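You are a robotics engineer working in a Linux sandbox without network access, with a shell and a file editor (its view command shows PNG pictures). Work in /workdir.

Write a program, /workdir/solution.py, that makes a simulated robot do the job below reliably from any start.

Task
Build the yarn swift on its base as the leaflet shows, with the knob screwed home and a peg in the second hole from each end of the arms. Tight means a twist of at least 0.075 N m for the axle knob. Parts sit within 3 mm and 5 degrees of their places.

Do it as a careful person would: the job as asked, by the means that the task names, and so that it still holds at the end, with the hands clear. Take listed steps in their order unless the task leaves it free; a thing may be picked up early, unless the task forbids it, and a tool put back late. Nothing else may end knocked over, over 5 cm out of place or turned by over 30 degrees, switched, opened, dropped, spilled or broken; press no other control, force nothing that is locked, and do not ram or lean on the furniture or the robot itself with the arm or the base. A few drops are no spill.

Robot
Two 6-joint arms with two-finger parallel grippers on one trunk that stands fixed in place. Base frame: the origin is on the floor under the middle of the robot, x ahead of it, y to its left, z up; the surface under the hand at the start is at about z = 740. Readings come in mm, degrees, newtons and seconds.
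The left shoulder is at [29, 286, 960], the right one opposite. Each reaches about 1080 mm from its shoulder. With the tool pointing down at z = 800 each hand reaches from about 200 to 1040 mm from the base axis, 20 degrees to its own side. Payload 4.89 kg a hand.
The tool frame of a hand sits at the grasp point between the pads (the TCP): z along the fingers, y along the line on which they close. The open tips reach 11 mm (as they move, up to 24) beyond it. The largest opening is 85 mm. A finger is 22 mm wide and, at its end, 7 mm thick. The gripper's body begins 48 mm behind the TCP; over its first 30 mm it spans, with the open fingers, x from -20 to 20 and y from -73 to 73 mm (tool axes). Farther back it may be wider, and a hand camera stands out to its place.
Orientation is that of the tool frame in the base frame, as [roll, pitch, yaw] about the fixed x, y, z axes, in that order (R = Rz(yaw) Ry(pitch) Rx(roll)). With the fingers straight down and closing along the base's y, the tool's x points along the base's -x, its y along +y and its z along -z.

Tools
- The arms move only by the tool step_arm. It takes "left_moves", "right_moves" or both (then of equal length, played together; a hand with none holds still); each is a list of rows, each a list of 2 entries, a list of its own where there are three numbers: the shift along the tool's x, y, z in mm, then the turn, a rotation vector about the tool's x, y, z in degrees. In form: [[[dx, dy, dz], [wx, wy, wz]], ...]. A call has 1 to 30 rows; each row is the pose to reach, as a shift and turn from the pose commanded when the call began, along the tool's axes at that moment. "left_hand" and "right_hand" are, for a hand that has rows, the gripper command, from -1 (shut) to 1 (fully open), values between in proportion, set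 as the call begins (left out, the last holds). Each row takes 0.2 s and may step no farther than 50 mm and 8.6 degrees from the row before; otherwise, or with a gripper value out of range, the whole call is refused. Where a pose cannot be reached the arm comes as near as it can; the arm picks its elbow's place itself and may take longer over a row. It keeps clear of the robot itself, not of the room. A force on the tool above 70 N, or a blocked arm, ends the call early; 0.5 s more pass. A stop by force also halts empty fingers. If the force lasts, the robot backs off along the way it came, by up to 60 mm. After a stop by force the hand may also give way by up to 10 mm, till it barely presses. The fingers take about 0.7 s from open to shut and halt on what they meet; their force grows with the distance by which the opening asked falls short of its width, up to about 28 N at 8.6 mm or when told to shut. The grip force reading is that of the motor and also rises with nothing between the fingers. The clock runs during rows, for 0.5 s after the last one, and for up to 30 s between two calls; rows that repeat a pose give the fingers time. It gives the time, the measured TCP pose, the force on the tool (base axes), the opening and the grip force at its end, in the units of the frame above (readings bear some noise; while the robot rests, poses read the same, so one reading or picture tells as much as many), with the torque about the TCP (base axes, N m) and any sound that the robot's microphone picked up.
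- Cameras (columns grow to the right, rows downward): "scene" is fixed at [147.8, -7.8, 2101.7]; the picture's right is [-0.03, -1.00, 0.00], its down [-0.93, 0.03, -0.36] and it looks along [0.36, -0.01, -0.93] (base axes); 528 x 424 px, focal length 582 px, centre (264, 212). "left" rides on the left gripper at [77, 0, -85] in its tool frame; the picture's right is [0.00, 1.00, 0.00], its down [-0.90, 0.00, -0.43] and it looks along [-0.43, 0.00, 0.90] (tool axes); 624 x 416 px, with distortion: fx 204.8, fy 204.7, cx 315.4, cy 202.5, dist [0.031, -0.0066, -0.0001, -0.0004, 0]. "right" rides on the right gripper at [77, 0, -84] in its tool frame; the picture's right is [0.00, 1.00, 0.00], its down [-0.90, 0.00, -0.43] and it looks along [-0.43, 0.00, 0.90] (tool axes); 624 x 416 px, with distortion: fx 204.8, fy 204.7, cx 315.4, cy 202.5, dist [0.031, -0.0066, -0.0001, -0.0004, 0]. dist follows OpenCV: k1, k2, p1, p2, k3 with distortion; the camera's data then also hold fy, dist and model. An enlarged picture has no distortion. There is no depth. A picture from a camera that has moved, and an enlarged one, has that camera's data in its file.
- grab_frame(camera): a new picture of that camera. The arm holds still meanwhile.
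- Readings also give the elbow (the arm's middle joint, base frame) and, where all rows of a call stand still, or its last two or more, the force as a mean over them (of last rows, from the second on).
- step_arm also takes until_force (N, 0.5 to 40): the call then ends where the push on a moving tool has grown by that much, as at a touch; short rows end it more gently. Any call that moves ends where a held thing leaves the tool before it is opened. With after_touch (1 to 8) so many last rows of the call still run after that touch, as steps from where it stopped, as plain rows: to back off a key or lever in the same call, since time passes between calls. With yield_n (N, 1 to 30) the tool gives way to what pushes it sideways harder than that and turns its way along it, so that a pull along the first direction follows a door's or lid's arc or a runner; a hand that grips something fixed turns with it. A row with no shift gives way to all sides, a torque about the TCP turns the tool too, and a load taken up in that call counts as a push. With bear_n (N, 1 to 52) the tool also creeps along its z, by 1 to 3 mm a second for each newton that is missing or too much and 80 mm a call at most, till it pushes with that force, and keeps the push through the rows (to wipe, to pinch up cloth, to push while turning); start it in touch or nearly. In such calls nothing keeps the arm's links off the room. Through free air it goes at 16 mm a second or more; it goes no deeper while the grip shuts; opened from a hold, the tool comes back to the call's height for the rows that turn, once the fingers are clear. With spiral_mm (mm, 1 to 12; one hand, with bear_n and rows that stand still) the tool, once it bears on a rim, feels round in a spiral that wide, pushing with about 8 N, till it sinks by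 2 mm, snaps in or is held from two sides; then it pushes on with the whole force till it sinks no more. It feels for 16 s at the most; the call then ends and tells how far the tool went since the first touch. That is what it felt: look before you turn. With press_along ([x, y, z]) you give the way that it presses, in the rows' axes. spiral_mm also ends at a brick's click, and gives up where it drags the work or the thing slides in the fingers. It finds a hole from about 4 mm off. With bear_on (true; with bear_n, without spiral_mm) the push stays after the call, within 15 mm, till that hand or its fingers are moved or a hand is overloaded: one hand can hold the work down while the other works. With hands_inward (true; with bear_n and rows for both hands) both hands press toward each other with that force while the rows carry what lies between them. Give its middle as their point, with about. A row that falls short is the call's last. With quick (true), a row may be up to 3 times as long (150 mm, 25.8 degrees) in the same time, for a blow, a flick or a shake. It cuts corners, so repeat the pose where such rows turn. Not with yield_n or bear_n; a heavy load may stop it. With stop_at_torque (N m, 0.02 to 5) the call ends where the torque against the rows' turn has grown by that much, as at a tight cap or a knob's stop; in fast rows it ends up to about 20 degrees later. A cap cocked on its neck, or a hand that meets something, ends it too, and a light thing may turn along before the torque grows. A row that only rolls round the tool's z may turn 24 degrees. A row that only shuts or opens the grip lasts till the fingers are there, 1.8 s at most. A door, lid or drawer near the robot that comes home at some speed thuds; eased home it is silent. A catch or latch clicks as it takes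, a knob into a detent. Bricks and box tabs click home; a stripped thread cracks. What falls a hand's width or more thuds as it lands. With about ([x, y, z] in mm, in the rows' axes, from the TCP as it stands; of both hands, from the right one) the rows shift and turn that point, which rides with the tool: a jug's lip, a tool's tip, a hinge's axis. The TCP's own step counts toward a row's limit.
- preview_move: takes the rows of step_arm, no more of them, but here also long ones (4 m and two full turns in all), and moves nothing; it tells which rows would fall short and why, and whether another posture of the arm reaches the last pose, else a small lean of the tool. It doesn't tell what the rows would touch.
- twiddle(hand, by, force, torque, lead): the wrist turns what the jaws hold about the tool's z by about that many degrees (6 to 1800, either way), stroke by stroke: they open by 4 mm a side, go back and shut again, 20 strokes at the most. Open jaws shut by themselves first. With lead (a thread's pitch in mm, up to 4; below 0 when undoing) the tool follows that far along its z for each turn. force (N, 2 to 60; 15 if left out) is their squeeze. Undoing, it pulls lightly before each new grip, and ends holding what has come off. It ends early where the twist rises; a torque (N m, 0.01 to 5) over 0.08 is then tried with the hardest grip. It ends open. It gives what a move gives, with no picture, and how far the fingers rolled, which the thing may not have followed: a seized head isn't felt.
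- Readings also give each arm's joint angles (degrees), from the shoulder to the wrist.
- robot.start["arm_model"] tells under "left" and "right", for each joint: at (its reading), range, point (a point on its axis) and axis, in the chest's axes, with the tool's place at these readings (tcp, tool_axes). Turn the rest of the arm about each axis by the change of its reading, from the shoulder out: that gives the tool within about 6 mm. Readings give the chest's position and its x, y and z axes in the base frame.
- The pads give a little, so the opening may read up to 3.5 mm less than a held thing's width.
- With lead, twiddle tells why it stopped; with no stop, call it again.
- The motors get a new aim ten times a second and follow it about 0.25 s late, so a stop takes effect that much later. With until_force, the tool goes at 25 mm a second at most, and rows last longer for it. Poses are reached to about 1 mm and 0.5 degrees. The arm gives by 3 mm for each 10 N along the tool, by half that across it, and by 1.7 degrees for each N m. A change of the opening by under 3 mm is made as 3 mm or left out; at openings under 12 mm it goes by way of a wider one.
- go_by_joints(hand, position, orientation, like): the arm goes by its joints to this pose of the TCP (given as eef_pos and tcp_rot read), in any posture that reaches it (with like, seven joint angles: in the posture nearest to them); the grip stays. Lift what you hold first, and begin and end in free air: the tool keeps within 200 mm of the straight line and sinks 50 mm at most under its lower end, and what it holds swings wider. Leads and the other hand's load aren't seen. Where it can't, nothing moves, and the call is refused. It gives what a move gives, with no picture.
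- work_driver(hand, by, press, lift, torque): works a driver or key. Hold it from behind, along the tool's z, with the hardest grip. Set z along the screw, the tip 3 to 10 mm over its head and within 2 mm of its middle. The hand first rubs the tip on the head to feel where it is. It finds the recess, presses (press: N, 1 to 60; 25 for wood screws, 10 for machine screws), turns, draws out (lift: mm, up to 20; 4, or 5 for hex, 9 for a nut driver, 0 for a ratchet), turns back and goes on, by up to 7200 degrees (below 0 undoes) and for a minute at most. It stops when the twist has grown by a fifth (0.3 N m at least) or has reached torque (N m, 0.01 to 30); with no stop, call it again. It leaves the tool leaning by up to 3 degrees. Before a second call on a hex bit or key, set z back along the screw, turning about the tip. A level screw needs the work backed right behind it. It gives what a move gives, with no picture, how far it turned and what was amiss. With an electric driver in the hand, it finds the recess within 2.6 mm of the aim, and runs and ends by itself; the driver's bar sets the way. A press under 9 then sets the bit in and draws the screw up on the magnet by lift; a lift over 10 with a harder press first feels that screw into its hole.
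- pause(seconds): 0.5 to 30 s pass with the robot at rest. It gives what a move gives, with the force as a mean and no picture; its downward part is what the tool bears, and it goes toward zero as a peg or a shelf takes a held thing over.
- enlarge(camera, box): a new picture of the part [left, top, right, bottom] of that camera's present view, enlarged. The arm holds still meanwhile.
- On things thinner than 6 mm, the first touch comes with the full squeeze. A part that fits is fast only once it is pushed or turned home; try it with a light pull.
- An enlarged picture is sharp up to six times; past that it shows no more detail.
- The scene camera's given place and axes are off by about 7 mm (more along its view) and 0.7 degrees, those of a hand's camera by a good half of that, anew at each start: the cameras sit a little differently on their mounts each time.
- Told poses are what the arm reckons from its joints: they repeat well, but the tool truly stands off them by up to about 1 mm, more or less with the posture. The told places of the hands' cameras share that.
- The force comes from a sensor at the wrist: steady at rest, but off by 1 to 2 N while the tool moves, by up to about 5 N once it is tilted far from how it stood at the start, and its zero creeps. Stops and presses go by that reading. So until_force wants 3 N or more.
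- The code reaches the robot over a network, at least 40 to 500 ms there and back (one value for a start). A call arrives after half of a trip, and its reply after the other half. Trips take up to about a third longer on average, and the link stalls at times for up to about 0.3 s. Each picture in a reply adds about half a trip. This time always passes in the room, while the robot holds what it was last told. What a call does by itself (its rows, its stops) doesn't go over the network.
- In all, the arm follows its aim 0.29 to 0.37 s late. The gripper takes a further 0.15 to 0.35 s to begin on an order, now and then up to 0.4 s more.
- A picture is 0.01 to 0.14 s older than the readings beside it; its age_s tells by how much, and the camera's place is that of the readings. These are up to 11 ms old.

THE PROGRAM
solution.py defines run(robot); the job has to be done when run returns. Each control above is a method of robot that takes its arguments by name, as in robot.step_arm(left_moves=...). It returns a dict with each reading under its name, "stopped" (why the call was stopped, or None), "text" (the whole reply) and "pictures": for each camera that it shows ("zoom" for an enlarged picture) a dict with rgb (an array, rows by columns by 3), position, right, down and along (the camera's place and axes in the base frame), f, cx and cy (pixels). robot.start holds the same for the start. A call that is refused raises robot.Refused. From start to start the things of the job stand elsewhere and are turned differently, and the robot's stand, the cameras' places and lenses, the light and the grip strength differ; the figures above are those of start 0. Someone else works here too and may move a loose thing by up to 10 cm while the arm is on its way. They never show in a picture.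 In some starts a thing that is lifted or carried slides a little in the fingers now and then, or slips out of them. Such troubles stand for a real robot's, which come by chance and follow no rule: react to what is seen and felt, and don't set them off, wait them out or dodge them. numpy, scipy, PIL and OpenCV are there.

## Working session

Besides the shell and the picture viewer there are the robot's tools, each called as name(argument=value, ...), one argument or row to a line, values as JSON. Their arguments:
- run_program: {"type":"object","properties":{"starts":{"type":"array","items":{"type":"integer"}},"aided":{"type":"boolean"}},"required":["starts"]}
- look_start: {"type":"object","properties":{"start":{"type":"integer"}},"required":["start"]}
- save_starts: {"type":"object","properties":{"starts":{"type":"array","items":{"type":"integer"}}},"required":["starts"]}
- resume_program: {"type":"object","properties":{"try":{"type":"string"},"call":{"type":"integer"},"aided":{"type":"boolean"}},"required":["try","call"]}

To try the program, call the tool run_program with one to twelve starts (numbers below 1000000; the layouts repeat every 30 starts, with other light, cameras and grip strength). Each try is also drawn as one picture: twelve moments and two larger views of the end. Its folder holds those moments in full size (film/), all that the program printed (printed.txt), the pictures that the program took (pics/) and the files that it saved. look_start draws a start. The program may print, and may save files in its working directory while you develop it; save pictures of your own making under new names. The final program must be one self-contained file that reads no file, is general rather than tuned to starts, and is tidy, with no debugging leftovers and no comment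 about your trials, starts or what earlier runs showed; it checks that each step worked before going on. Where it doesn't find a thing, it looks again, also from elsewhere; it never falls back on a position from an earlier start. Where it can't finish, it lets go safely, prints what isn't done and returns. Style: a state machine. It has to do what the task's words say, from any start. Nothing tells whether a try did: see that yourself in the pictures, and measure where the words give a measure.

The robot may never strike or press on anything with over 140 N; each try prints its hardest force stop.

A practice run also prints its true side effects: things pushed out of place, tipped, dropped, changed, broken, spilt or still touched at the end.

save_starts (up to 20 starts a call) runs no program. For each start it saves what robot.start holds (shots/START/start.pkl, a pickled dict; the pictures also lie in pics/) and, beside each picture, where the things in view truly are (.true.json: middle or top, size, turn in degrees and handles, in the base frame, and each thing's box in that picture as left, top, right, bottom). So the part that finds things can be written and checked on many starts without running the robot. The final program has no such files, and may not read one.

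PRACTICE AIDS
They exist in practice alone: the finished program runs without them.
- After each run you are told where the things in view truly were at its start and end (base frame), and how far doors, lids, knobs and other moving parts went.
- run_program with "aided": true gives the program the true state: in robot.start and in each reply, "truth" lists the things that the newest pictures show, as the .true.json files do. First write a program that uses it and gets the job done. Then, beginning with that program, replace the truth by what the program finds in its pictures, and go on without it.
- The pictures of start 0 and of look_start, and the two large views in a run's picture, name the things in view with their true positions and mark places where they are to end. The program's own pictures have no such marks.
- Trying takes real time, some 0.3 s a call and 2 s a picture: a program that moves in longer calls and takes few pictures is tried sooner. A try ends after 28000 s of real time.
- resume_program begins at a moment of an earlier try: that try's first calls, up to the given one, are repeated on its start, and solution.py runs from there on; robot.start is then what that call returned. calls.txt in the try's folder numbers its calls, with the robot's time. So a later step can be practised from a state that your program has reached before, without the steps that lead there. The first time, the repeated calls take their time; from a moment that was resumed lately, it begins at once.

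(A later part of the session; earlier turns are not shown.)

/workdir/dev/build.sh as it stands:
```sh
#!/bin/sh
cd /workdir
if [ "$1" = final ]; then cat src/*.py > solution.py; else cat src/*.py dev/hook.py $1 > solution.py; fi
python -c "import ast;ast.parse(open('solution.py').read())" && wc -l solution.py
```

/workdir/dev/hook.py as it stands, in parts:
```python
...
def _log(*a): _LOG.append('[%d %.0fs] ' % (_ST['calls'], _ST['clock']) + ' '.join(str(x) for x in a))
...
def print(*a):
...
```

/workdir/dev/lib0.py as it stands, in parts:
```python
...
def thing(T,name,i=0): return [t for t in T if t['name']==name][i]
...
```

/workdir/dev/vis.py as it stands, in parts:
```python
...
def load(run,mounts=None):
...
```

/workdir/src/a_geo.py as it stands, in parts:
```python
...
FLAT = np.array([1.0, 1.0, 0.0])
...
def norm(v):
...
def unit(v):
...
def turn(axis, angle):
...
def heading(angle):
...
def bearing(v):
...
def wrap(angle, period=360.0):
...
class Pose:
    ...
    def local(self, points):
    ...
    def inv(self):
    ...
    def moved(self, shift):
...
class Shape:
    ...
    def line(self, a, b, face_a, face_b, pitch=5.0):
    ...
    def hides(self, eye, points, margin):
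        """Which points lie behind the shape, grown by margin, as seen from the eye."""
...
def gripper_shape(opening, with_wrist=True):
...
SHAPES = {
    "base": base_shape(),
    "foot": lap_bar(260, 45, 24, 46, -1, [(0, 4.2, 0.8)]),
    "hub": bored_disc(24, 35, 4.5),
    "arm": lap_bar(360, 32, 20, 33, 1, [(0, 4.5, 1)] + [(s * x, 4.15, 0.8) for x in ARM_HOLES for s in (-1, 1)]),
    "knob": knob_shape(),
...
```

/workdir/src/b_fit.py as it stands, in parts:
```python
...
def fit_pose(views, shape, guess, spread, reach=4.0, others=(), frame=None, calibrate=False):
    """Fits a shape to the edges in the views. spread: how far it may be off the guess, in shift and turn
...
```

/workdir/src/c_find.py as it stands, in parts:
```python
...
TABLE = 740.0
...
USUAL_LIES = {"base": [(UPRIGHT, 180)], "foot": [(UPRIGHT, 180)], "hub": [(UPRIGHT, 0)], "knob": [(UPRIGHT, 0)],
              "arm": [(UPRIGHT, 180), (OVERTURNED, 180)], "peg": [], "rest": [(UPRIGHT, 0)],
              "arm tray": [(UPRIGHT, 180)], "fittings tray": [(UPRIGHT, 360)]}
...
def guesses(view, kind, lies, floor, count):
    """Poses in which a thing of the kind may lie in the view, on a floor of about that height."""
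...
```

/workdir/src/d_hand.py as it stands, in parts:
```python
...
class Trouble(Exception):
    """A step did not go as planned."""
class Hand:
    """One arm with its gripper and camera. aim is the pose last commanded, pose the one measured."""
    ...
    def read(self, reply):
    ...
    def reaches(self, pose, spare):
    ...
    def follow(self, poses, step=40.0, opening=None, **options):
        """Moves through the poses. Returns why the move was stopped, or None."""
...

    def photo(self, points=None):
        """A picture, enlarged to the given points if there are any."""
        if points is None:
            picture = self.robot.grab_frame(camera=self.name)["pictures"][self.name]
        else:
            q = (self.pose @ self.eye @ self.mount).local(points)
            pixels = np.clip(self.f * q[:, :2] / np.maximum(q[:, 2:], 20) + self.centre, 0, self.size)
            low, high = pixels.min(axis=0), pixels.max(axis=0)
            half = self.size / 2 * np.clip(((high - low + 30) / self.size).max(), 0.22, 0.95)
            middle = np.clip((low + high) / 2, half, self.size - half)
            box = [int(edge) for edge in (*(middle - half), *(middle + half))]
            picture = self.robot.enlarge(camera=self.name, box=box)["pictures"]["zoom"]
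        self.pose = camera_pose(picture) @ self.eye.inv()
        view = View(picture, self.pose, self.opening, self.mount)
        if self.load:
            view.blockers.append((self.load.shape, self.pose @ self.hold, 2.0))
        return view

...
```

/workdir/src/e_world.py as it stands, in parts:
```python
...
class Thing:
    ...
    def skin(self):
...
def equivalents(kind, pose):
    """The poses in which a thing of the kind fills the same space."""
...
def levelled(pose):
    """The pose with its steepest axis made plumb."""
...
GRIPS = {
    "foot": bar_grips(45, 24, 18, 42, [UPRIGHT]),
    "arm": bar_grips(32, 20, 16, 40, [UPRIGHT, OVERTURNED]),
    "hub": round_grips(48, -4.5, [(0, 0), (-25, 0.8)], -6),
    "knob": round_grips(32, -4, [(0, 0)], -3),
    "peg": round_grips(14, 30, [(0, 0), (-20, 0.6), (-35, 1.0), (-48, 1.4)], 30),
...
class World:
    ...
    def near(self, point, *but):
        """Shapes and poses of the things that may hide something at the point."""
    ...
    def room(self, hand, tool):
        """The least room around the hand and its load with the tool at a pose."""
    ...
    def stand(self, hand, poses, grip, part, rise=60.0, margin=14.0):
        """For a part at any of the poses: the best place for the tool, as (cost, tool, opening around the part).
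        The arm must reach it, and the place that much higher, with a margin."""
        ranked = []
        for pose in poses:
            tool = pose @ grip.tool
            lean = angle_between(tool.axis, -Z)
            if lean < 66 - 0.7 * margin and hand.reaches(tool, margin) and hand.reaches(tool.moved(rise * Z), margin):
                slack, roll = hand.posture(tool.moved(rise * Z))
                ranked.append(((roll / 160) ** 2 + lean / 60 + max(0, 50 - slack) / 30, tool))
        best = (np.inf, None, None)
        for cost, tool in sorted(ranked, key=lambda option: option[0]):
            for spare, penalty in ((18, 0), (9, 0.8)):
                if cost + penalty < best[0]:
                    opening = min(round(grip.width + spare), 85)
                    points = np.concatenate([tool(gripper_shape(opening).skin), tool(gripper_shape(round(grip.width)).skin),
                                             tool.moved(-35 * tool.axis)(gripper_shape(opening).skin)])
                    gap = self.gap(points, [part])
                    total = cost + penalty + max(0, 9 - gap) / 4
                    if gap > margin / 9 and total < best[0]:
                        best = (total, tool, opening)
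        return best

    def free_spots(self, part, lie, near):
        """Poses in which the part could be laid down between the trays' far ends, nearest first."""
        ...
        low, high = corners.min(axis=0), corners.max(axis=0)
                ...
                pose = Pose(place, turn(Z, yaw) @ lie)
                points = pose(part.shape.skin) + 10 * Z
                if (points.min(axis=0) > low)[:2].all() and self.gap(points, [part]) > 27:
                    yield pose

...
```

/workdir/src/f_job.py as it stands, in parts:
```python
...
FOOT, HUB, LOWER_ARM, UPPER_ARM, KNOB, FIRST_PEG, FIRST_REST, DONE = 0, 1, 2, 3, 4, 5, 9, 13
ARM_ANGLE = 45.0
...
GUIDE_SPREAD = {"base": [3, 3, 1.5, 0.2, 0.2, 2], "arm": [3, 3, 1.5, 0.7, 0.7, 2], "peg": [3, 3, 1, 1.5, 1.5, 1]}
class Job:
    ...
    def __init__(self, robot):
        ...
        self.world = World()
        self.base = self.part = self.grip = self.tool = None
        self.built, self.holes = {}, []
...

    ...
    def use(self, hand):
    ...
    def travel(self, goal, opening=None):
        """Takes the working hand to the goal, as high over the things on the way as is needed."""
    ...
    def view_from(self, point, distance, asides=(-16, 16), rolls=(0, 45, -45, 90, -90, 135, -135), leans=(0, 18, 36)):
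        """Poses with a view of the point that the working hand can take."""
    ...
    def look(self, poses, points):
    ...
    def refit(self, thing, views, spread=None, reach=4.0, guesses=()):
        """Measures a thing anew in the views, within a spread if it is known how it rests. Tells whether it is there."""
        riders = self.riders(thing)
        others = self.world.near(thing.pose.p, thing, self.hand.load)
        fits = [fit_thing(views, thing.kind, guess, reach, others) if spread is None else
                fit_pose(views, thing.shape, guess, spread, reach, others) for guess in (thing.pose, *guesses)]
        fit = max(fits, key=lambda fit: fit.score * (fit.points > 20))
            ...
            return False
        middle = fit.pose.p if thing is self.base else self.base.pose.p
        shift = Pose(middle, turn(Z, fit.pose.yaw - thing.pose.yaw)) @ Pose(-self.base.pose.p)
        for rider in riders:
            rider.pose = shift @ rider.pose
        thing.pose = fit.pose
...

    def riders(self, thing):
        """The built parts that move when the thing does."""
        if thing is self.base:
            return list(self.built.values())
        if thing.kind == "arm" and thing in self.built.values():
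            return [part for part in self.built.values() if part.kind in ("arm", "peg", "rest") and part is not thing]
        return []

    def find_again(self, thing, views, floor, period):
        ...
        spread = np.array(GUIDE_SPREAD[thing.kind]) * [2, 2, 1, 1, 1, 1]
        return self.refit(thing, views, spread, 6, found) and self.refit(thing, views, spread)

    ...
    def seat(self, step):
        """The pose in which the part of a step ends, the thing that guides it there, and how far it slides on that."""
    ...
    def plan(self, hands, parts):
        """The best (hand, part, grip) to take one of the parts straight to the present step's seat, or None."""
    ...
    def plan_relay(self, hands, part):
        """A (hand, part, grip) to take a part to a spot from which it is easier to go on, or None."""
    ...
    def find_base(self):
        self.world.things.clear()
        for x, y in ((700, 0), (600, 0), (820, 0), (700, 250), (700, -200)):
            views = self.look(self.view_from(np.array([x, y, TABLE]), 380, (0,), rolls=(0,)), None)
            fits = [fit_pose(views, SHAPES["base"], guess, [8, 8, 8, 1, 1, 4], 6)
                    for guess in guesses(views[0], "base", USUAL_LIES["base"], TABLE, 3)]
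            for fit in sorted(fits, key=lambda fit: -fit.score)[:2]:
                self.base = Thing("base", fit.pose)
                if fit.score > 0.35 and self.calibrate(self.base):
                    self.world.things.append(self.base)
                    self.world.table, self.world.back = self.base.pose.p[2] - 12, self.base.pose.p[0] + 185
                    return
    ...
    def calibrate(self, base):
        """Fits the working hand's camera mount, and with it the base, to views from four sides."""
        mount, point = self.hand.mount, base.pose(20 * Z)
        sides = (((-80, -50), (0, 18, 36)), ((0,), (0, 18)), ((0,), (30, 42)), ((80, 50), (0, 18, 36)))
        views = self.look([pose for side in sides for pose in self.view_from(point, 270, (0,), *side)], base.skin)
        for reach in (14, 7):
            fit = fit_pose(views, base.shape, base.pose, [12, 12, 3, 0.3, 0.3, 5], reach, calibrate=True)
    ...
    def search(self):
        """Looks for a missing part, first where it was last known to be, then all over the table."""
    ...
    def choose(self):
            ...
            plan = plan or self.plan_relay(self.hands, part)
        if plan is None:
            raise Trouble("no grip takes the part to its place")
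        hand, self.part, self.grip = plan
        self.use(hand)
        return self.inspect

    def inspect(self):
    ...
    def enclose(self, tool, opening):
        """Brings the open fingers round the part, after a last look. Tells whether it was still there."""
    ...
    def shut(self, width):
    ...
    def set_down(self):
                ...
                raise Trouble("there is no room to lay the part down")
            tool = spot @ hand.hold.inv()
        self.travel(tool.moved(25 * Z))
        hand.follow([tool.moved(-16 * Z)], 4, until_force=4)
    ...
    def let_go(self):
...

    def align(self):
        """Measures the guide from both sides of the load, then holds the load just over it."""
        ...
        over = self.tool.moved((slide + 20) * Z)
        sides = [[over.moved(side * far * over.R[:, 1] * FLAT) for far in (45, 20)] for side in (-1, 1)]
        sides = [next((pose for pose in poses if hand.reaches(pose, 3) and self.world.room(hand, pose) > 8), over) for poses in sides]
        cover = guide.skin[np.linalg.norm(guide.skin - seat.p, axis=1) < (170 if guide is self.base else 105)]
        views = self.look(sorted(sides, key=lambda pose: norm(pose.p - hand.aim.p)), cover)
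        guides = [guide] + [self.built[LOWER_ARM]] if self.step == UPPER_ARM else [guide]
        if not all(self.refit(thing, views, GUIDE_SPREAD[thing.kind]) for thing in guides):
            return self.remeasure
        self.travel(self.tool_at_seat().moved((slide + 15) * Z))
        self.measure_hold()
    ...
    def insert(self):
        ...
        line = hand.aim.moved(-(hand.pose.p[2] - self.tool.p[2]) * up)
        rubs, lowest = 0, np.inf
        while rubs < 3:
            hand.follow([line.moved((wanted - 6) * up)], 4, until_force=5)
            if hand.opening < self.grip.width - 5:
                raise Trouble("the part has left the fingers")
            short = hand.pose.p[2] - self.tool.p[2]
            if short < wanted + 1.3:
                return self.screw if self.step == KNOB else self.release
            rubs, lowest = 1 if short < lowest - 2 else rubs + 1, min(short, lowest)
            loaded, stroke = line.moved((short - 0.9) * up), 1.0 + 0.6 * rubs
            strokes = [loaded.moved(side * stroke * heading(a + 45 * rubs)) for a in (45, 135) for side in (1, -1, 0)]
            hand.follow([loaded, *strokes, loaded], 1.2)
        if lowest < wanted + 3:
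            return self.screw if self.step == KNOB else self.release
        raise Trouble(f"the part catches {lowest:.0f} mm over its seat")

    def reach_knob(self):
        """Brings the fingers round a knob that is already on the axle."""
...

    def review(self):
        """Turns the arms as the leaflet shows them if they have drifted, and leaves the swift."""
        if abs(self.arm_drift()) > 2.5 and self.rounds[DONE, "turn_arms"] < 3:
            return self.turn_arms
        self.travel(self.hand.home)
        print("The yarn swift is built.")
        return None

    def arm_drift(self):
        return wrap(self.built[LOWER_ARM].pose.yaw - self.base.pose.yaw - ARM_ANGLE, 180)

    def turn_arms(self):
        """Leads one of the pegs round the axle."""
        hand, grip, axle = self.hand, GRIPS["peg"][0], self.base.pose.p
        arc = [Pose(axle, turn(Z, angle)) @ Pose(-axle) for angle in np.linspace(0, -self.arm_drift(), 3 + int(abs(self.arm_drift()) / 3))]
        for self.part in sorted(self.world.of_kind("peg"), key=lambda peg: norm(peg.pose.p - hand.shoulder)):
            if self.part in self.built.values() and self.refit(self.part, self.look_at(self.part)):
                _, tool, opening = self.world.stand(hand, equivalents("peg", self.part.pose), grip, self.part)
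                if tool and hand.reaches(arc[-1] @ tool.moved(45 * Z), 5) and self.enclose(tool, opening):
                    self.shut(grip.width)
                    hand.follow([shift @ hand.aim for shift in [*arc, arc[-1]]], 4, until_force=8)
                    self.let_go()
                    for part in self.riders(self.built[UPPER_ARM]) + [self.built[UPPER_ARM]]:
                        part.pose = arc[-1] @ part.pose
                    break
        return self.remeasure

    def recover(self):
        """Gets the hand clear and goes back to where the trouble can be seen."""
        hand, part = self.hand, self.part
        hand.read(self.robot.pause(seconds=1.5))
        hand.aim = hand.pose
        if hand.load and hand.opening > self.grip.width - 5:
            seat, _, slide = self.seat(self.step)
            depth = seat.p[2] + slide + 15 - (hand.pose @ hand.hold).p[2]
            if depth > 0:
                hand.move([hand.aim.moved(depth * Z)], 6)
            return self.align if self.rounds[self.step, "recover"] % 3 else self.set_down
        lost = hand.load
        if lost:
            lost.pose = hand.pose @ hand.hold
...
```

```bash
cd /workdir && python - <<'E'
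import re
def sub(path, old, new):
    s=open(path).read(); assert s.count(old)==1,(path,old,s.count(old)); open(path,'w').write(s.replace(old,new))
sub('src/d_hand.py','''    def photo(self, points=None):''','''    def pixels(self, tool, points):
        q = (tool @ self.eye @ self.mount).local(points)
        return self.f * q[:, :2] / np.maximum(q[:, 2:], 20) + self.centre

    def sees(self, tool, points):
        """The share of the points that the camera has in view, past the fingers and the load, with the tool at a pose."""
        pixels, eye = self.pixels(tool, points), tool(self.eye.p)
        seen = ((pixels > 0) & (pixels < self.size)).all(axis=1)
        for shape, pose in ((gripper_shape(round(self.opening), False), tool), (self.load.shape, tool @ self.hold)):
            seen &= ~shape.hides(pose.local(eye), pose.local(points), 3.0)
        return float(seen.mean())

    def photo(self, points=None):''')
sub('src/d_hand.py','''            q = (self.pose @ self.eye @ self.mount).local(points)
            pixels = np.clip(self.f * q[:, :2] / np.maximum(q[:, 2:], 20) + self.centre, 0, self.size)
''','''            pixels = np.clip(self.pixels(self.pose, points), 0, self.size)
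''')
sub('src/e_world.py','''                                             tool.moved(-35 * tool.axis)(gripper_shape(opening).skin)])''',
'''                                             tool.moved(-40 * tool.axis)(gripper_shape(opening).skin),
                                             tool.moved(-45 * tool.axis + 30 * Z)(gripper_shape(opening).skin)])''')
sub('src/e_world.py','''                points = pose(part.shape.skin) + 10 * Z
''','''                points = np.concatenate([pose(part.shape.skin) + rise * Z for rise in (10, 50, 90)])
''')
sub('src/f_job.py','''                fit_pose(views, thing.shape, guess, spread, reach, others) for guess in (thing.pose, *guesses)]''',
'''                fit_pose(views, thing.shape, guess, spread, reach, others) for guess in guesses or [thing.pose]]''')
sub('src/f_job.py','''    def riders(self, thing):
        """The built parts that move when the thing does."""
        if thing is self.base:
            return list(self.built.values())
        if thing.kind == "arm" and thing in self.built.values():
            return [part for part in self.built.values() if part.kind in ("arm", "peg", "rest") and part is not thing]
        return []
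''','''    def refit_built(self, thing, views):
        return self.refit(thing, views, GUIDE_SPREAD[thing.kind], guesses=[levelled(thing.pose)])

    @property
    def rotor(self):
        """The built parts that turn about the axle."""
        return [part for part in self.built.values() if part.kind in ("arm", "peg", "rest")]

    def riders(self, thing):
        """The built parts that move when the thing does."""
        if thing is self.base:
            return list(self.built.values())
        return self.rotor if thing in self.rotor and thing.kind != "rest" else []

    def about_axle(self, angle):
        return Pose(self.base.pose.p, turn(Z, angle)) @ Pose(-self.base.pose.p)
''')
sub('src/f_job.py','''        middle = fit.pose.p if thing is self.base else self.base.pose.p
        shift = Pose(middle, turn(Z, fit.pose.yaw - thing.pose.yaw)) @ Pose(-self.base.pose.p)
        for rider in riders:
''','''        axle = self.base.pose.p
        angle = bearing(fit.pose.p - axle) - bearing(thing.pose.p - axle) if thing.kind == "peg" else fit.pose.yaw - thing.pose.yaw
        shift = self.about_axle(angle).moved((fit.pose.p - axle) * (thing is self.base))
        for rider in self.riders(thing):
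''')
sub('src/f_job.py','''        riders = self.riders(thing)
        others''','''        others''')
sub('src/f_job.py','''        return self.refit(thing, views, spread, 6, found) and self.refit(thing, views, spread)''',
'''        return self.refit(thing, views, spread, 6, [levelled(thing.pose), *found]) and self.refit_built(thing, views)''')
sub('src/f_job.py','''        """Fits the working hand's camera mount, and with it the base, to views from four sides."""
        mount, point = self.hand.mount, base.pose(20 * Z)
        sides = (((-80, -50), (0, 18, 36)), ((0,), (0, 18)), ((0,), (30, 42)), ((80, 50), (0, 18, 36)))
        views = self.look([pose for side in sides for pose in self.view_from(point, 270, (0,), *side)], base.skin)
''','''        """Fits the working hand's camera mount, and with it the base, to views from several sides, far and near."""
        mount, middle = self.hand.mount, base.pose(20 * Z)
        end = min(base.pose([[-80, 0, 12], [80, 0, 12]]), key=lambda point: norm(point - self.hand.shoulder))
        stations = ((middle, 270, (-80, -50), (0, 18, 36)), (middle, 400, (0,), (0, 18)), (end, 165, (0,), (0, 18)),
                    (middle, 270, (0,), (30, 42)), (middle, 270, (80, 50), (0, 18, 36)))
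        views = self.look([pose for point, distance, rolls, leans in stations
                           for pose in self.view_from(point, distance, (0,), rolls, leans)], base.skin)
''')
sub('src/f_job.py','''            fits = [fit_pose(views, SHAPES["base"], guess, [8, 8, 8, 1, 1, 4], 6)
                    for guess in guesses(views[0], "base", USUAL_LIES["base"], TABLE, 3)]
            for fit in sorted(fits, key=lambda fit: -fit.score)[:2]:
                self.base = Thing("base", fit.pose)
                if fit.score > 0.35 and self.calibrate(self.base):
                    self.world.things.append(self.base)
''','''            fits = [fit_pose(views, SHAPES["base"], guess, [8, 8, 8, 1, 1, 4], 6)
                    for guess in guesses(views[0], "base", USUAL_LIES["base"], TABLE, 3)]
            for fit in sorted(fits, key=lambda fit: -fit.score)[:2]:
                self.base = Thing("base", fit.pose)
                self.world.things = [self.base]
                if fit.score > 0.35 and self.calibrate(self.base):
''')
sub('src/f_job.py','''        self.world.things.clear()
''','')
sub('src/f_job.py','''        sides = [[over.moved(side * far * over.R[:, 1] * FLAT) for far in (45, 20)] for side in (-1, 1)]
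        sides = [next((pose for pose in poses if hand.reaches(pose, 3) and self.world.room(hand, pose) > 8), over) for poses in sides]
        cover = guide.skin[np.linalg.norm(guide.skin - seat.p, axis=1) < (170 if guide is self.base else 105)]
        views = self.look(sorted(sides, key=lambda pose: norm(pose.p - hand.aim.p)), cover)
        guides = [guide] + [self.built[LOWER_ARM]] if self.step == UPPER_ARM else [guide]
        if not all(self.refit(thing, views, GUIDE_SPREAD[thing.kind]) for thing in guides):
''','''        cover = guide.skin[np.linalg.norm(guide.skin - seat.p, axis=1) < (170 if guide is self.base else 105)]
        sides = [self.side_view(over, side, cover) for side in (-1, 1)]
        views = self.look(sorted(sides, key=lambda pose: norm(pose.p - hand.aim.p)), cover)
        guides = [guide] + [self.built[LOWER_ARM]] if self.step == UPPER_ARM else [guide]
        if not all(self.refit_built(thing, views) for thing in guides):
''')
sub('src/f_job.py','''    def align(self):''','''    def side_view(self, over, side, points):
        """A pose a little to one side of the given one from which the points are not hidden by the loaded hand."""
        hand, right = self.hand, unit(over.R[:, 1] * FLAT)
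        shifts = [side * far * right + back * np.cross(right, -Z) for far in (20, 45, 70) for back in (0, 35, -30, 60)]
        poses = [over.moved(shift) for shift in shifts if hand.reaches(over.moved(shift), 3)]
        poses.sort(key=lambda pose: norm(pose.p - over.p - side * 45 * right) / 200 - hand.sees(pose, points))
        return next((pose for pose in poses if self.world.room(hand, pose) > 8), over)

    def align(self):''')
s=open('src/f_job.py').read()
a=s.index("        rubs, lowest = 0, np.inf"); b=s.index("    def reach_knob")
s=s[:a]+'''        rubs, lowest = 0, np.inf
        while True:
            hand.follow([line.moved((wanted - 6) * up)], 4, until_force=5)
            if hand.opening < self.grip.width - 5:
                raise Trouble("the part has left the fingers")
            short = hand.pose.p[2] - self.tool.p[2] - wanted
            rubs, lowest = 1 if short < lowest - 2 else rubs + 1, min(short, lowest)
            if short < (1.5 if rubs == 1 else 3):
                return self.screw if self.step == KNOB else self.release
            if rubs > 3:
                raise Trouble(f"the part catches {short:.0f} mm over its seat")
            centre, stroke = line.moved((short + wanted) * up), 0.5 + 1.3 * rubs
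            strokes = [centre.moved(side * stroke * heading(a + 45 * rubs)) for a in (45, 135) for side in (1, -1, 0)]
            hand.follow(strokes, stroke / 2.7, bear_n=4, press_along=(-up @ hand.aim.R).tolist())

'''+s[b:]
a=s.index("    def review(self)"); b=s.index("    def recover")
s=s[:a]+'''    def review(self):
        """Turns the arms as the leaflet shows them if they have drifted, and leaves the swift."""
        self.swivel = wrap(self.base.pose.yaw + ARM_ANGLE - self.built[LOWER_ARM].pose.yaw, 180)
        if abs(self.swivel) > 1.2 and self.rounds[DONE, "turn_arms"] < 3:
            return self.turn_arms
        self.travel(self.hand.home)
        print("The yarn swift is built.")
        return None

    def turn_arms(self):
        """Takes an arm near its middle and leads it round the axle by the swivel angle."""
        arc = [self.about_axle(angle) for angle in np.linspace(0, self.swivel, 3 + int(abs(self.swivel) / 3))]
        options = [(*self.world.stand(hand, [pose], grip, arm), hand, grip, arm)
                   for hand in self.hands for arm in self.rotor if arm.kind == "arm"
                   for pose in equivalents("arm", arm.pose) for grip in GRIPS["arm"]]
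        options.sort(key=lambda option: option[0] + option[4].cost + (option[3] is not self.hand))
        for _, tool, opening, hand, self.grip, self.part in options:
            if tool and hand.reaches(arc[-1] @ tool.moved(45 * Z), 5):
                self.use(hand)
                if self.enclose(tool, opening):
                    self.shut(self.grip.width)
                    hand.follow([shift @ hand.aim for shift in [*arc, arc[-1]]], 4, until_force=8)
                    self.let_go()
                    self.swivel_model(self.swivel)
                return self.remeasure
        raise Trouble("no hand can turn the arms")

    def swivel_model(self, angle):
        for part in self.rotor:
            part.pose = self.about_axle(angle) @ part.pose

    def freeing_swivel(self, part):
        """An angle by which the arms can be turned off a part that lies under them, or None."""
        for angle in (25, -25, 45, -45) if self.rotor else ():
            self.swivel_model(angle)
            free = self.plan(self.hands, [part]) or self.plan_relay(self.hands, part)
            self.swivel_model(-angle)
            if free:
                return angle
        return None

'''+s[b:]
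open('src/f_job.py','w').write(s)
sub('src/f_job.py','''        if plan is None:
            raise Trouble("no grip takes the part to its place")
''','''        if plan is None:
            self.swivel = self.freeing_swivel(parts[0])
            if self.swivel is None:
                raise Trouble("no grip takes the part to its place")
            return self.turn_arms
''')
sub('src/f_job.py','''self.base = self.part = self.grip = self.tool = None''','''self.base = self.part = self.grip = self.tool = self.swivel = None''')
sub('src/f_job.py','''            tool = spot @ hand.hold.inv()
''','''            tool = spot @ hand.hold.inv()
''')
E
cat > dev/x_err.py <<'E'
# inject lateral aiming errors on first attempts
_rng = np.random.default_rng()
_sa = Hand.settle_at
def _settle_err(s, goal):
    j = _ST['job']
    if j.rounds[j.step, 'align'] == 1:
        e = 1.3 * heading(_rng.uniform(0, 360)); _log('  INJECT', e); goal = goal.moved(e)
    _sa(s, goal)
Hand.settle_at = _settle_err
E
dev/build.sh dev/x_err.py; sed -n '/def find_base/,/def calibrate/p' src/f_job.py
```

```text
1588 solution.py
    def find_base(self):
        for x, y in ((700, 0), (600, 0), (820, 0), (700, 250), (700, -200)):
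            views = self.look(self.view_from(np.array([x, y, TABLE]), 380, (0,), rolls=(0,)), None)
            fits = [fit_pose(views, SHAPES["base"], guess, [8, 8, 8, 1, 1, 4], 6)
                    for guess in guesses(views[0], "base", USUAL_LIES["base"], TABLE, 3)]
            for fit in sorted(fits, key=lambda fit: -fit.score)[:2]:
                self.base = Thing("base", fit.pose)
                self.world.things = [self.base]
                if fit.score > 0.35 and self.calibrate(self.base):
                    self.world.table, self.world.back = self.base.pose.p[2] - 12, self.base.pose.p[0] + 185
                    return
        raise Trouble("the base is not found")

    def calibrate(self, base):
```

run_program(
  starts=[0,2,3,4,6,7],
  aided=true,
)

```text
start 0: the program ran to its end; ended at 1176 s after 488 calls; force stops 0; side effects: none; picture: runs/017_start0/film.png
truly, at the start (base frame, mm): cross foot middle [612.0, 218.0, 760.0], turned 5.0 degrees; swift hub middle [502.0, -303.0, 765.0], turned -44.0 degrees; swift arm middle [647.0, 288.0, 758.0], turned 5.0 degrees; swift arm middle [641.0, 351.0, 758.0], turned 5.0 degrees; skein peg middle [732.0, -300.0, 807.0], turned -88.0 degrees; yarn rest middle [604.0, -315.0, 755.0], turned 96.0 degrees; skein peg middle [734.0, -346.0, 807.0], turned -88.0 degrees; yarn rest middle [594.0, -415.0, 755.0], turned -88.0 degrees; skein peg middle [736.0, -392.0, 807.0], turned -88.0 degrees; yarn rest middle [659.0, -332.0, 755.0], turned -88.0 degrees; skein peg middle [738.0, -438.0, 807.0], turned -88.0 degrees; yarn rest middle [662.0, -412.0, 755.0], turned -88.0 degrees; axle knob middle [522.0, -423.0, 758.0], turned -88.0 degrees; fittings board middle [620.0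, -374.0, 754.0], turned -88.0 degrees; arm board middle [647.0, 283.0, 746.0], turned -85.0 degrees; swift base middle [652.0, -50.0, 786.0], turned -90.0 degrees
truly, at the end (base frame, mm): cross foot middle [652.0, -51.0, 752.0], turned -7.0 degrees; swift hub middle [652.0, -51.0, 781.0], turned -21.0 degrees; swift arm middle [652.0, -51.0, 809.0], turned -51.0 degrees; swift arm middle [652.0, -51.0, 809.0], turned 39.0 degrees; skein peg middle [551.0, -133.0, 858.0], turned -56.0 degrees; yarn rest middle [735.0, -152.0, 826.0], turned 52.0 degrees; skein peg middle [734.0, -152.0, 858.0], turned -40.0 degrees; yarn rest middle [753.0, 31.0, 826.0], turned -131.0 degrees; skein peg middle [570.0, 49.0, 858.0], turned -39.0 degrees; yarn rest middle [551.0, -133.0, 826.0], turned -56.0 degrees; skein peg middle [753.0, 31.0, 858.0], turned -85.0 degrees; yarn rest middle [570.0, 49.0, 826.0], turned -118.0 degrees; axle knob middle [652.0, -51.0, 830.0], turned -41.0 degrees; fittings board middle [620.0, -374.0, 754.0], turned -88.0 degrees
lower arm: the left hand was stopped: stopped in row 4 (left hand): the held thing left the tool; the commanded pose is now the measured one
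yarn rest 4: the part is not seen in its place
yarn rest 4: the part is not seen in its place
The yarn swift is built.

start 2: the program ran to its end; ended at 1141 s after 429 calls; force stops 0; side effects: none; picture: runs/017_start2/film.png
truly, at the start (base frame, mm): cross foot middle [714.0, 171.0, 761.0], turned 177.0 degrees; swift hub middle [627.0, -399.0, 765.0], turned -82.0 degrees; swift arm middle [768.0, 256.0, 758.0], turned -5.0 degrees; swift arm middle [773.0, 319.0, 758.0], turned -5.0 degrees; skein peg middle [837.0, -350.0, 807.0], turned -82.0 degrees; yarn rest middle [700.0, -399.0, 755.0], turned -82.0 degrees; skein peg middle [844.0, -396.0, 807.0], turned -82.0 degrees; yarn rest middle [708.0, -510.0, 755.0], turned -99.0 degrees; skein peg middle [850.0, -441.0, 807.0], turned -82.0 degrees; yarn rest middle [767.0, -389.0, 755.0], turned -82.0 degrees; skein peg middle [857.0, -487.0, 807.0], turned -82.0 degrees; yarn rest middle [778.0, -469.0, 755.0], turned -82.0 degrees; axle knob middle [654.0, -511.0, 758.0], turned 102.0 degrees; fittings board middle [733.0, -435.0, 754.0], turned -82.0 degrees; swift base middle [752.0, -100.0, 786.0], turned -90.0 degrees; arm board middle [768.0, 251.0, 746.0], turned -95.0 degrees
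truly, at the end (base frame, mm): cross foot middle [753.0, -98.0, 752.0], turned 180.0 degrees; swift hub middle [753.0, -97.0, 781.0], turned -52.0 degrees; swift arm middle [753.0, -97.0, 809.0], turned -45.0 degrees; swift arm middle [753.0, -98.0, 809.0], turned -135.0 degrees; skein peg middle [986.0, -540.0, 807.0], turned 167.0 degrees; yarn rest middle [840.0, -501.0, 755.0], turned -113.0 degrees; skein peg middle [967.0, -582.0, 807.0], turned -130.0 degrees; yarn rest middle [791.0, -601.0, 755.0], turned -131.0 degrees; skein peg middle [947.0, -623.0, 807.0], turned -126.0 degrees; yarn rest middle [902.0, -528.0, 755.0], turned -113.0 degrees; skein peg middle [928.0, -666.0, 807.0], turned -126.0 degrees; yarn rest middle [872.0, -601.0, 755.0], turned -114.0 degrees; axle knob middle [753.0, -98.0, 830.0], turned 134.0 degrees
Not done: peg 1, peg 2, peg 3, peg 4, yarn rest 1, yarn rest 2, yarn rest 3, yarn rest 4

start 3: the program ran to its end; ended at 1747 s after 659 calls; force stops 0; side effects: none; picture: runs/017_start3/film.png
truly, at the start (base frame, mm): cross foot middle [643.0, 202.0, 761.0], turned -18.0 degrees; swift hub middle [481.0, -328.0, 765.0], turned -83.0 degrees; swift arm middle [659.0, 319.0, 758.0], turned 1.0 degrees; swift arm middle [658.0, 382.0, 758.0], turned 1.0 degrees; skein peg middle [723.0, -293.0, 807.0], turned -93.0 degrees; yarn rest middle [567.0, -340.0, 755.0], turned -108.0 degrees; skein peg middle [720.0, -339.0, 807.0], turned -93.0 degrees; yarn rest middle [576.0, -417.0, 755.0], turned 85.0 degrees; skein peg middle [718.0, -385.0, 807.0], turned -93.0 degrees; yarn rest middle [659.0, -278.0, 755.0], turned 132.0 degrees; skein peg middle [715.0, -430.0, 807.0], turned -93.0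 degrees; yarn rest middle [645.0, -358.0, 755.0], turned -99.0 degrees; axle knob middle [475.0, -465.0, 752.0], turned -19.0 degrees; fittings board middle [604.0, -355.0, 754.0], turned -93.0 degrees; swift base middle [652.0, -50.0, 786.0], turned -90.0 degrees; arm board middle [659.0, 314.0, 746.0], turned -89.0 degrees
truly, at the end (base frame, mm): cross foot middle [653.0, -49.0, 752.0], turned 0.0 degrees; swift hub middle [653.0, -49.0, 781.0], turned -48.0 degrees; swift arm middle [653.0, -49.0, 809.0], turned -45.0 degrees; swift arm middle [653.0, -49.0, 809.0], turned 45.0 degrees; skein peg middle [723.0, -293.0, 807.0], turned -93.0 degrees; yarn rest middle [567.0, -340.0, 755.0], turned -108.0 degrees; skein peg middle [720.0, -339.0, 807.0], turned -93.0 degrees; yarn rest middle [576.0, -417.0, 755.0], turned 85.0 degrees; skein peg middle [717.0, -384.0, 807.0], turned -93.0 degrees; yarn rest middle [659.0, -278.0, 755.0], turned 132.0 degrees; skein peg middle [715.0, -430.0, 807.0], turned -93.0 degrees; yarn rest middle [645.0, -357.0, 755.0], turned -99.0 degrees; axle knob middle [652.0, -49.0, 830.0], turned 14.0 degrees; fittings board middle [604.0, -355.0, 754.0], turned -93.0 degrees; arm board middle [659.0, 314.0, 746.0], turned -89.0 degrees
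Not done: peg 1, peg 2, peg 3, peg 4, yarn rest 1, yarn rest 2, yarn rest 3, yarn rest 4

start 4: the program ran to its end; ended at 360 s after 140 calls; force stops 0; side effects: none; picture: runs/017_start4/film.png
truly, at the start (base frame, mm): cross foot middle [677.0, 375.0, 760.0], turned 1.0 degrees; swift hub middle [596.0, -133.0, 765.0], turned -94.0 degrees; swift arm middle [716.0, 443.0, 758.0], turned 1.0 degrees; swift arm middle [715.0, 506.0, 758.0], turned 1.0 degrees; skein peg middle [812.0, -131.0, 807.0], turned -94.0 degrees; yarn rest middle [669.0, -121.0, 755.0], turned 84.0 degrees; skein peg middle [809.0, -177.0, 807.0], turned -94.0 degrees; yarn rest middle [649.0, -210.0, 755.0], turned 10.0 degrees; skein peg middle [805.0, -222.0, 807.0], turned -94.0 degrees; yarn rest middle [735.0, -154.0, 755.0], turned -94.0 degrees; skein peg middle [802.0, -268.0, 807.0], turned -94.0 degrees; yarn rest middle [728.0, -273.0, 755.0], turned -153.0 degrees; axle knob middle [576.0, -271.0, 758.0], turned -64.0 degrees; swift base middle [702.0, 100.0, 786.0], turned -90.0 degrees; fittings board middle [692.0, -191.0, 754.0], turned -94.0 degrees; arm board middle [716.0, 438.0, 746.0], turned -89.0 degrees
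truly, at the end (base frame, mm): cross foot middle [702.0, 97.0, 752.0], turned 0.0 degrees; swift hub middle [703.0, 97.0, 781.0], turned -79.0 degrees; swift arm middle [716.0, 443.0, 758.0], turned 1.0 degrees; swift arm middle [715.0, 506.0, 758.0], turned 1.0 degrees; skein peg middle [812.0, -131.0, 807.0], turned -94.0 degrees; yarn rest middle [669.0, -121.0, 755.0], turned 84.0 degrees; skein peg middle [809.0, -177.0, 807.0], turned -94.0 degrees; yarn rest middle [649.0, -210.0, 755.0], turned 10.0 degrees; skein peg middle [805.0, -222.0, 807.0], turned -94.0 degrees; yarn rest middle [735.0, -154.0, 755.0], turned -94.0 degrees; skein peg middle [802.0, -268.0, 807.0], turned -94.0 degrees; yarn rest middle [728.0, -273.0, 755.0], turned -153.0 degrees; axle knob middle [576.0, -271.0, 758.0], turned -64.0 degrees; arm board middle [716.0, 438.0, 746.0], turned -89.0 degrees
Not done: lower arm, upper arm, knob, peg 1, peg 2, peg 3, peg 4, yarn rest 1, yarn rest 2, yarn rest 3, yarn rest 4

start 6: the program ran to its end; ended at 546 s after 246 calls; force stops 0; side effects: none; picture: runs/017_start6/film.png
truly, at the start (base frame, mm): cross foot middle [607.0, 198.0, 760.0], turned -8.0 degrees; swift hub middle [497.0, -372.0, 765.0], turned -108.0 degrees; swift arm middle [655.0, 259.0, 758.0], turned -8.0 degrees; swift arm middle [663.0, 322.0, 758.0], turned -8.0 degrees; skein peg middle [724.0, -331.0, 807.0], turned -85.0 degrees; yarn rest middle [574.0, -400.0, 755.0], turned 14.0 degrees; skein peg middle [729.0, -377.0, 807.0], turned -85.0 degrees; yarn rest middle [502.0, -453.0, 755.0], turned 24.0 degrees; skein peg middle [733.0, -423.0, 807.0], turned -85.0 degrees; yarn rest middle [652.0, -367.0, 755.0], turned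 -85.0 degrees; skein peg middle [737.0, -469.0, 807.0], turned -85.0 degrees; yarn rest middle [660.0, -447.0, 755.0], turned -85.0 degrees; axle knob middle [623.0, -527.0, 752.0], turned -64.0 degrees; fittings board middle [616.0, -411.0, 754.0], turned -85.0 degrees; swift base middle [652.0, -100.0, 786.0], turned -90.0 degrees; arm board middle [654.0, 255.0, 746.0], turned -98.0 degrees
truly, at the end (base frame, mm): cross foot middle [654.0, -99.0, 752.0], turned 0.0 degrees; swift hub middle [654.0, -99.0, 781.0], turned -94.0 degrees; swift arm middle [654.0, -98.0, 809.0], turned -45.0 degrees; swift arm middle [654.0, -97.0, 809.0], turned 45.0 degrees; skein peg middle [724.0, -331.0, 807.0], turned -85.0 degrees; yarn rest middle [574.0, -400.0, 755.0], turned 14.0 degrees; skein peg middle [729.0, -377.0, 807.0], turned -85.0 degrees; yarn rest middle [502.0, -453.0, 755.0], turned 24.0 degrees; skein peg middle [733.0, -423.0, 807.0], turned -85.0 degrees; yarn rest middle [652.0, -367.0, 755.0], turned -85.0 degrees; skein peg middle [737.0, -469.0, 807.0], turned -85.0 degrees; yarn rest middle [660.0, -447.0, 755.0], turned -85.0 degrees; axle knob middle [623.0, -527.0, 752.0], turned -72.0 degrees; fittings board middle [616.0, -411.0, 754.0], turned -85.0 degrees
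knob: the right hand was stopped: stopped in row 6 (right hand): the held thing left the tool; the commanded pose is now the measured one
knob: no grip takes the part to its place
knob: no grip takes the part to its place
knob: no grip takes the part to its place
knob: no grip takes the part to its place
knob: no grip takes the part to its place
knob: no grip takes the part to its place
Not done: knob, peg 1, peg 2, peg 3, peg 4, yarn rest 1, yarn rest 2, yarn rest 3, yarn rest 4

start 7: the program ran to its end; ended at 816 s after 313 calls; force stops 0; side effects: none; picture: runs/017_start7/film.png
truly, at the start (base frame, mm): cross foot middle [590.0, 182.0, 762.0], turned 168.0 degrees; swift hub middle [506.0, -360.0, 765.0], turned 97.0 degrees; swift arm middle [655.0, 295.0, 758.0], turned 0.0 degrees; swift arm middle [654.0, 358.0, 758.0], turned 0.0 degrees; skein peg middle [720.0, -289.0, 807.0], turned -85.0 degrees; yarn rest middle [580.0, -329.0, 755.0], turned -85.0 degrees; skein peg middle [724.0, -335.0, 807.0], turned -85.0 degrees; yarn rest middle [586.0, -409.0, 755.0], turned -85.0 degrees; skein peg middle [727.0, -381.0, 807.0], turned -85.0 degrees; yarn rest middle [648.0, -324.0, 755.0], turned -85.0 degrees; skein peg middle [731.0, -427.0, 807.0], turned -85.0 degrees; yarn rest middle [654.0, -404.0, 755.0], turned -85.0 degrees; axle knob middle [484.0, -440.0, 758.0], turned 34.0 degrees; fittings board middle [611.0, -367.0, 754.0], turned -85.0 degrees; arm board middle [655.0, 290.0, 746.0], turned -90.0 degrees; swift base middle [652.0, -50.0, 786.0], turned -90.0 degrees
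truly, at the end (base frame, mm): cross foot middle [652.0, -54.0, 752.0], turned 179.0 degrees; swift hub middle [652.0, -54.0, 781.0], turned 126.0 degrees; swift arm middle [652.0, -55.0, 809.0], turned -45.0 degrees; swift arm middle [652.0, -55.0, 809.0], turned 45.0 degrees; skein peg middle [720.0, -289.0, 807.0], turned -85.0 degrees; yarn rest middle [580.0, -329.0, 755.0], turned -85.0 degrees; skein peg middle [724.0, -335.0, 807.0], turned -85.0 degrees; yarn rest middle [586.0, -409.0, 755.0], turned -85.0 degrees; skein peg middle [727.0, -381.0, 807.0], turned -85.0 degrees; yarn rest middle [648.0, -324.0, 755.0], turned -85.0 degrees; skein peg middle [731.0, -427.0, 807.0], turned -85.0 degrees; yarn rest middle [654.0, -404.0, 755.0], turned -85.0 degrees; axle knob middle [652.0, -55.0, 830.0], turned 62.0 degrees; fittings board middle [611.0, -367.0, 754.0], turned -85.0 degrees
Not done: peg 1, peg 2, peg 3, peg 4, yarn rest 1, yarn rest 2, yarn rest 3, yarn rest 4
```

```bash
cd /workdir && cat > dev/seq.py <<'E'
import re,sys
# compact state sequence of a run
for d in sys.argv[1:]:
    out=[];last=None
    for i,l in enumerate(open(d+'/log.txt'),1):
        m=re.search(r'== (.*) (\w+) (left|right) pic',l)
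        if m:
            if m.group(1)!=last: out.append('\n %s@%d:'%(m.group(1),i)); last=m.group(1)
            out.append(m.group(2)[:3] if m.group(2) not in('insert','remeasure','release','recover','review') else {'insert':'INS','remeasure':'rem','release':'rel','recover':'REC','review':'rev'}[m.group(2)])
        elif 'bear_n' in l: out.append('~')
        elif 'refit' in l and 'False' in l: out.append('!')
    print(d,' '.join(out).replace('cho ins gra ali INS','OK>').replace('rel che','.'))
E
python dev/seq.py runs/017_start{2,3,4,6,7} | cut -c1-330
```

```text
runs/017_start2 
 cross foot@1: sur OK> ~ . 
 hub@25: OK> ~ . 
 lower arm@45: OK> . 
 upper arm@63: OK> ~ ~ ~ . 
 knob@88: OK> ~ scr . 
 peg 1@112: rem cho sea cho ins ! sea cho ins ! sea cho ins ! sea cho ins ! sea cho ins ! sea cho ins ! sea cho ins ! sea cho ins ! sea cho ins ! sea cho ins ! sea cho ins ! sea cho ins ! sea cho ins ! sea giv
runs/017_start3 
 cross foot@1: sur OK> . 
 hub@23: cho ins gra ! ins ! sea OK> ~ . 
 lower arm@53: OK> ~ . 
 upper arm@73: OK> ~ . 
 knob@94: OK> ~ scr . 
 peg 1@118: rem cho sea cho ins ! sea cho ins ! sea cho ins ! sea cho ins ! sea cho ins ! sea cho ins ! sea cho ins ! sea cho ins ! sea cho ins ! sea cho ins ! sea cho ins ! sea cho ins ! sea cho ins ! sea giv
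runs/017_start4 
 cross foot@1: sur OK> ~ . 
 hub@25: OK> ~ ~ . 
 lower arm@47: cho sea giv
runs/017_start6 
 cross foot@1: sur OK> . 
 hub@23: OK> ~ . 
 lower arm@43: OK> . 
 upper arm@61: OK> ~ ~ . 
 knob@84: cho ins gra REC sea cho ins cho REC rem cho ins cho REC rem cho ins cho REC rem cho ins cho REC rem cho ins cho REC rem cho ins cho REC rem cho ins giv
runs/017_start7 
 cross foot@1: sur OK> ~ ~ . 
 hub@27: OK> ~ . 
 lower arm@47: OK> . 
 upper arm@65: OK> ~ . 
 knob@86: cho ins gra ! ins ! sea OK> ~ scr . 
 peg 1@120: rem cho sea cho ins ! sea cho ins ! sea cho ins ! sea giv
```

```bash
cd /workdir && for s in 2 3 4 7; do echo "--- $s"; grep -m3 -E "calibrate|stock" runs/017_start$s/log.txt | cut -c1-900; done; echo; sed -n 120,132p runs/017_start2/log.txt | cut -c1-260; sed -n 47,56p runs/017_start4/log.txt | cut -c1-200
```

```text
--- 2
[13 20s]   calibrate True [0.65] [751.64 -98.61 750.13] y90.0 ax[-0.1 -0.1] [ 3.02  1.83 -5.4 ] [-0.15  0.1   0.24]
[28 47s]   calibrate True [0.64] [ 751.68 -100.79  750.69] y89.9 ax[ 0.1 -0.1] [-2.65  4.84  1.1 ] [0.17 0.27 0.38]
[32 52s]   stock all arm tray [ 697.57 -440.24  747.81] y8.0 ax[-0. -0.]; foot [713.38 171.98 760.15] y176.8 ax[0.5 4.7]; arm [767.41 257.52 756.88] y175.0 ax[ 0. -0.]; arm [772.9  319.95 757.22] y175.0 ax[-0.1 -0. ]v; hub [ 626.3  -399.95  766.38] y-0.0 ax[-0.  0.]; knob [ 652.92 -511.41  757.34] y0.0 ax[-0. -0.]; rest [ 707.5  -510.67  755.15] y0.0 ax[-0.  0.]; rest [ 698.8  -399.96  755.37] y0.2 ax[-0. -0.]; rest [ 777.23 -469.68  754.74] y-0.0 ax[-0.  0.]; rest [ 766.01 -390.64  754.86] y-0.8 ax[-0. -0.]
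--- 3
[13 20s]   calibrate True [0.6] [652.67 -51.27 751.21] y90.1 ax[ 0.1 -0. ] [ 2.54 -0.63 -7.53] [ 0.22  0.17 -0.68]
[28 45s]   calibrate True [0.65] [652.32 -49.55 751.84] y89.9 ax[-0.1 -0.1] [-3.69 -1.99  0.71] [0.09 0.13 0.07]
[32 49s]   stock all arm tray [ 515.01 -349.54  748.24] y-3.3 ax[-0.1 -0. ]; foot [643.23 200.44 760.77] y162.0 ax[ 0.6 -9.5]; arm [659.67 317.99 757.1 ] y0.7 ax[-0.1  0. ]; arm [659.06 380.77 757.64] y0.7 ax[-0.  0.]v; hub [ 481.72 -327.18  766.4 ] y0.3 ax[ 0. -0.]; knob [ 474.58 -464.67  750.41] y-0.1 ax[ 0. -0.]; rest [ 576.29 -416.5   754.72] y0.0 ax[-0.  0.]; rest [ 567.38 -339.92  755.46] y-0.1 ax[-0.  0.]; rest [ 645.59 -357.32  755.14] y-0.0 ax[-0. -0.]; rest [ 659.56 -278.08  756.13] y0.1 ax[-0. -0.]
--- 4
[13 21s]   calibrate True [0.65] [701.05  98.92 751.38] y90.0 ax[ 0.1 -0. ] [ 3.66 -0.5  -0.25] [0.3  0.07 0.01]
[28 47s]   calibrate True [0.61] [702.7  100.26 751.58] y90.3 ax[-0.1 -0. ] [-1.63  2.75  2.81] [0.17 0.49 0.1 ]
[32 52s]   stock all arm tray [ 657.93 -188.04  748.69] y175.9 ax[-0.  -0.1]; foot [675.8  373.98 759.82] y0.9 ax[ 0.1 -0. ]; hub [ 596.39 -133.32  766.16] y-1.8 ax[ 0. -0.]; knob [ 576.28 -271.22  757.  ] y-1.1 ax[-0. -0.]; rest [ 649.55 -209.56  757.03] y0.1 ax[-0.  0.]; rest [ 668.95 -120.89  756.47] y-0.0 ax[-0. -0.]; rest [ 729.4  -272.39  755.68] y-0.2 ax[-0.  0.]; rest [ 735.64 -153.81  756.27] y-0.1 ax[-0. -0.]
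--- 7
[13 20s]   calibrate True [0.62] [652.65 -51.49 751.26] y90.1 ax[-0.  0.] [-5.34 -1.66 -3.97] [ 0.47 -0.39  0.12]
[28 46s]   calibrate True [0.64] [651.88 -49.52 751.45] y90.0 ax[-0.1  0.1] [-3.98 -0.43 -0.79] [ 0.09  0.06 -0.18]
[32 51s]   stock all arm tray [ 575.97 -369.89  748.5 ] y4.6 ax[-0.1  0. ]; fittings tray [691.59 288.67 748.19] y0.4 ax[ 0.  -0.1]; foot [591.24 180.54 761.07] y168.2 ax[  0.2 -13.8]; arm [655.45 293.58 757.65] y0.4 ax[-0.  0.]; arm [655.02 356.42 757.87] y0.4 ax[-0. -0.]v; hub [ 505.58 -360.17  765.46] y-0.0 ax[-0. -0.]; knob [ 483.65 -440.63  757.14] y4.7 ax[-0. -0.]; rest [ 579.93 -329.32  754.9 ] y0.4 ax[-0.  0.]; rest [ 647.8  -323.87  754.71] y0.1 ax[-0.  0.]; rest [ 654.67 -403.71  753.78] y0.1 ax[-0.  0.]; rest [ 586.42 -409.02  754.83] y-0.0 ax[-0.  0.]

[190 516s] == peg 1 search right pic 62
[194 524s]   stock ['fittings tray', 'peg'] peg [ 522.52 -620.76  747.55] y85.0 ax[ -2.4 -57. ]v
[194 524s] == peg 1 choose right pic 64
[194 524s] == peg 1 inspect right pic 64
[198 531s]   refit peg False s0.40 n250 [0.35, 0.4] [ 519.13 -623.93  740.4 ] y-90.7 ax[ -0.3 -57.3] d [-3.39 -3.17 -7.14] T[-337.9 -136.9  -66.6] y-82.0 t0
[198 531s] == peg 1 search right pic 66
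[202 536s]   stock ['fittings tray', 'peg'] peg [ 977.6  -448.89  766.48] y16.8 ax[-54.7 -17.1]v; peg [ 924.41 -466.18  754.7 ] y18.8 ax[54.5 17.8]
[202 536s] == peg 1 choose right pic 68
[202 536s] == peg 1 inspect right pic 68
[206 546s]   refit peg False s0.12 n259 [0.12, 0.11] [ 975.15 -449.86  767.98] y18.8 ax[-54.6 -17.2]v d [-2.45 -0.97  1.5 ] T[ 87.1  -8.9 -39. ] y-105.0 t1
[206 546s] == peg 1 search right pic 70
[210 555s]   stock ['fittings tray', 'peg'] 
[210 555s]   stock ['fittings tray', 'peg'] 
[92 173s] == lower arm choose right pic 33
[92 173s] == lower arm search right pic 33
[96 178s]   stock ['arm'] 
[96 178s]   stock ['arm'] 
[96 178s]   stock ['arm'] 
[101 198s]   stock ['arm'] 
[101 198s]   stock ['arm'] 
[101 198s]   stock ['arm'] 
[105 216s]   stock ['arm'] 
[105 216s]   stock ['arm'] 
```

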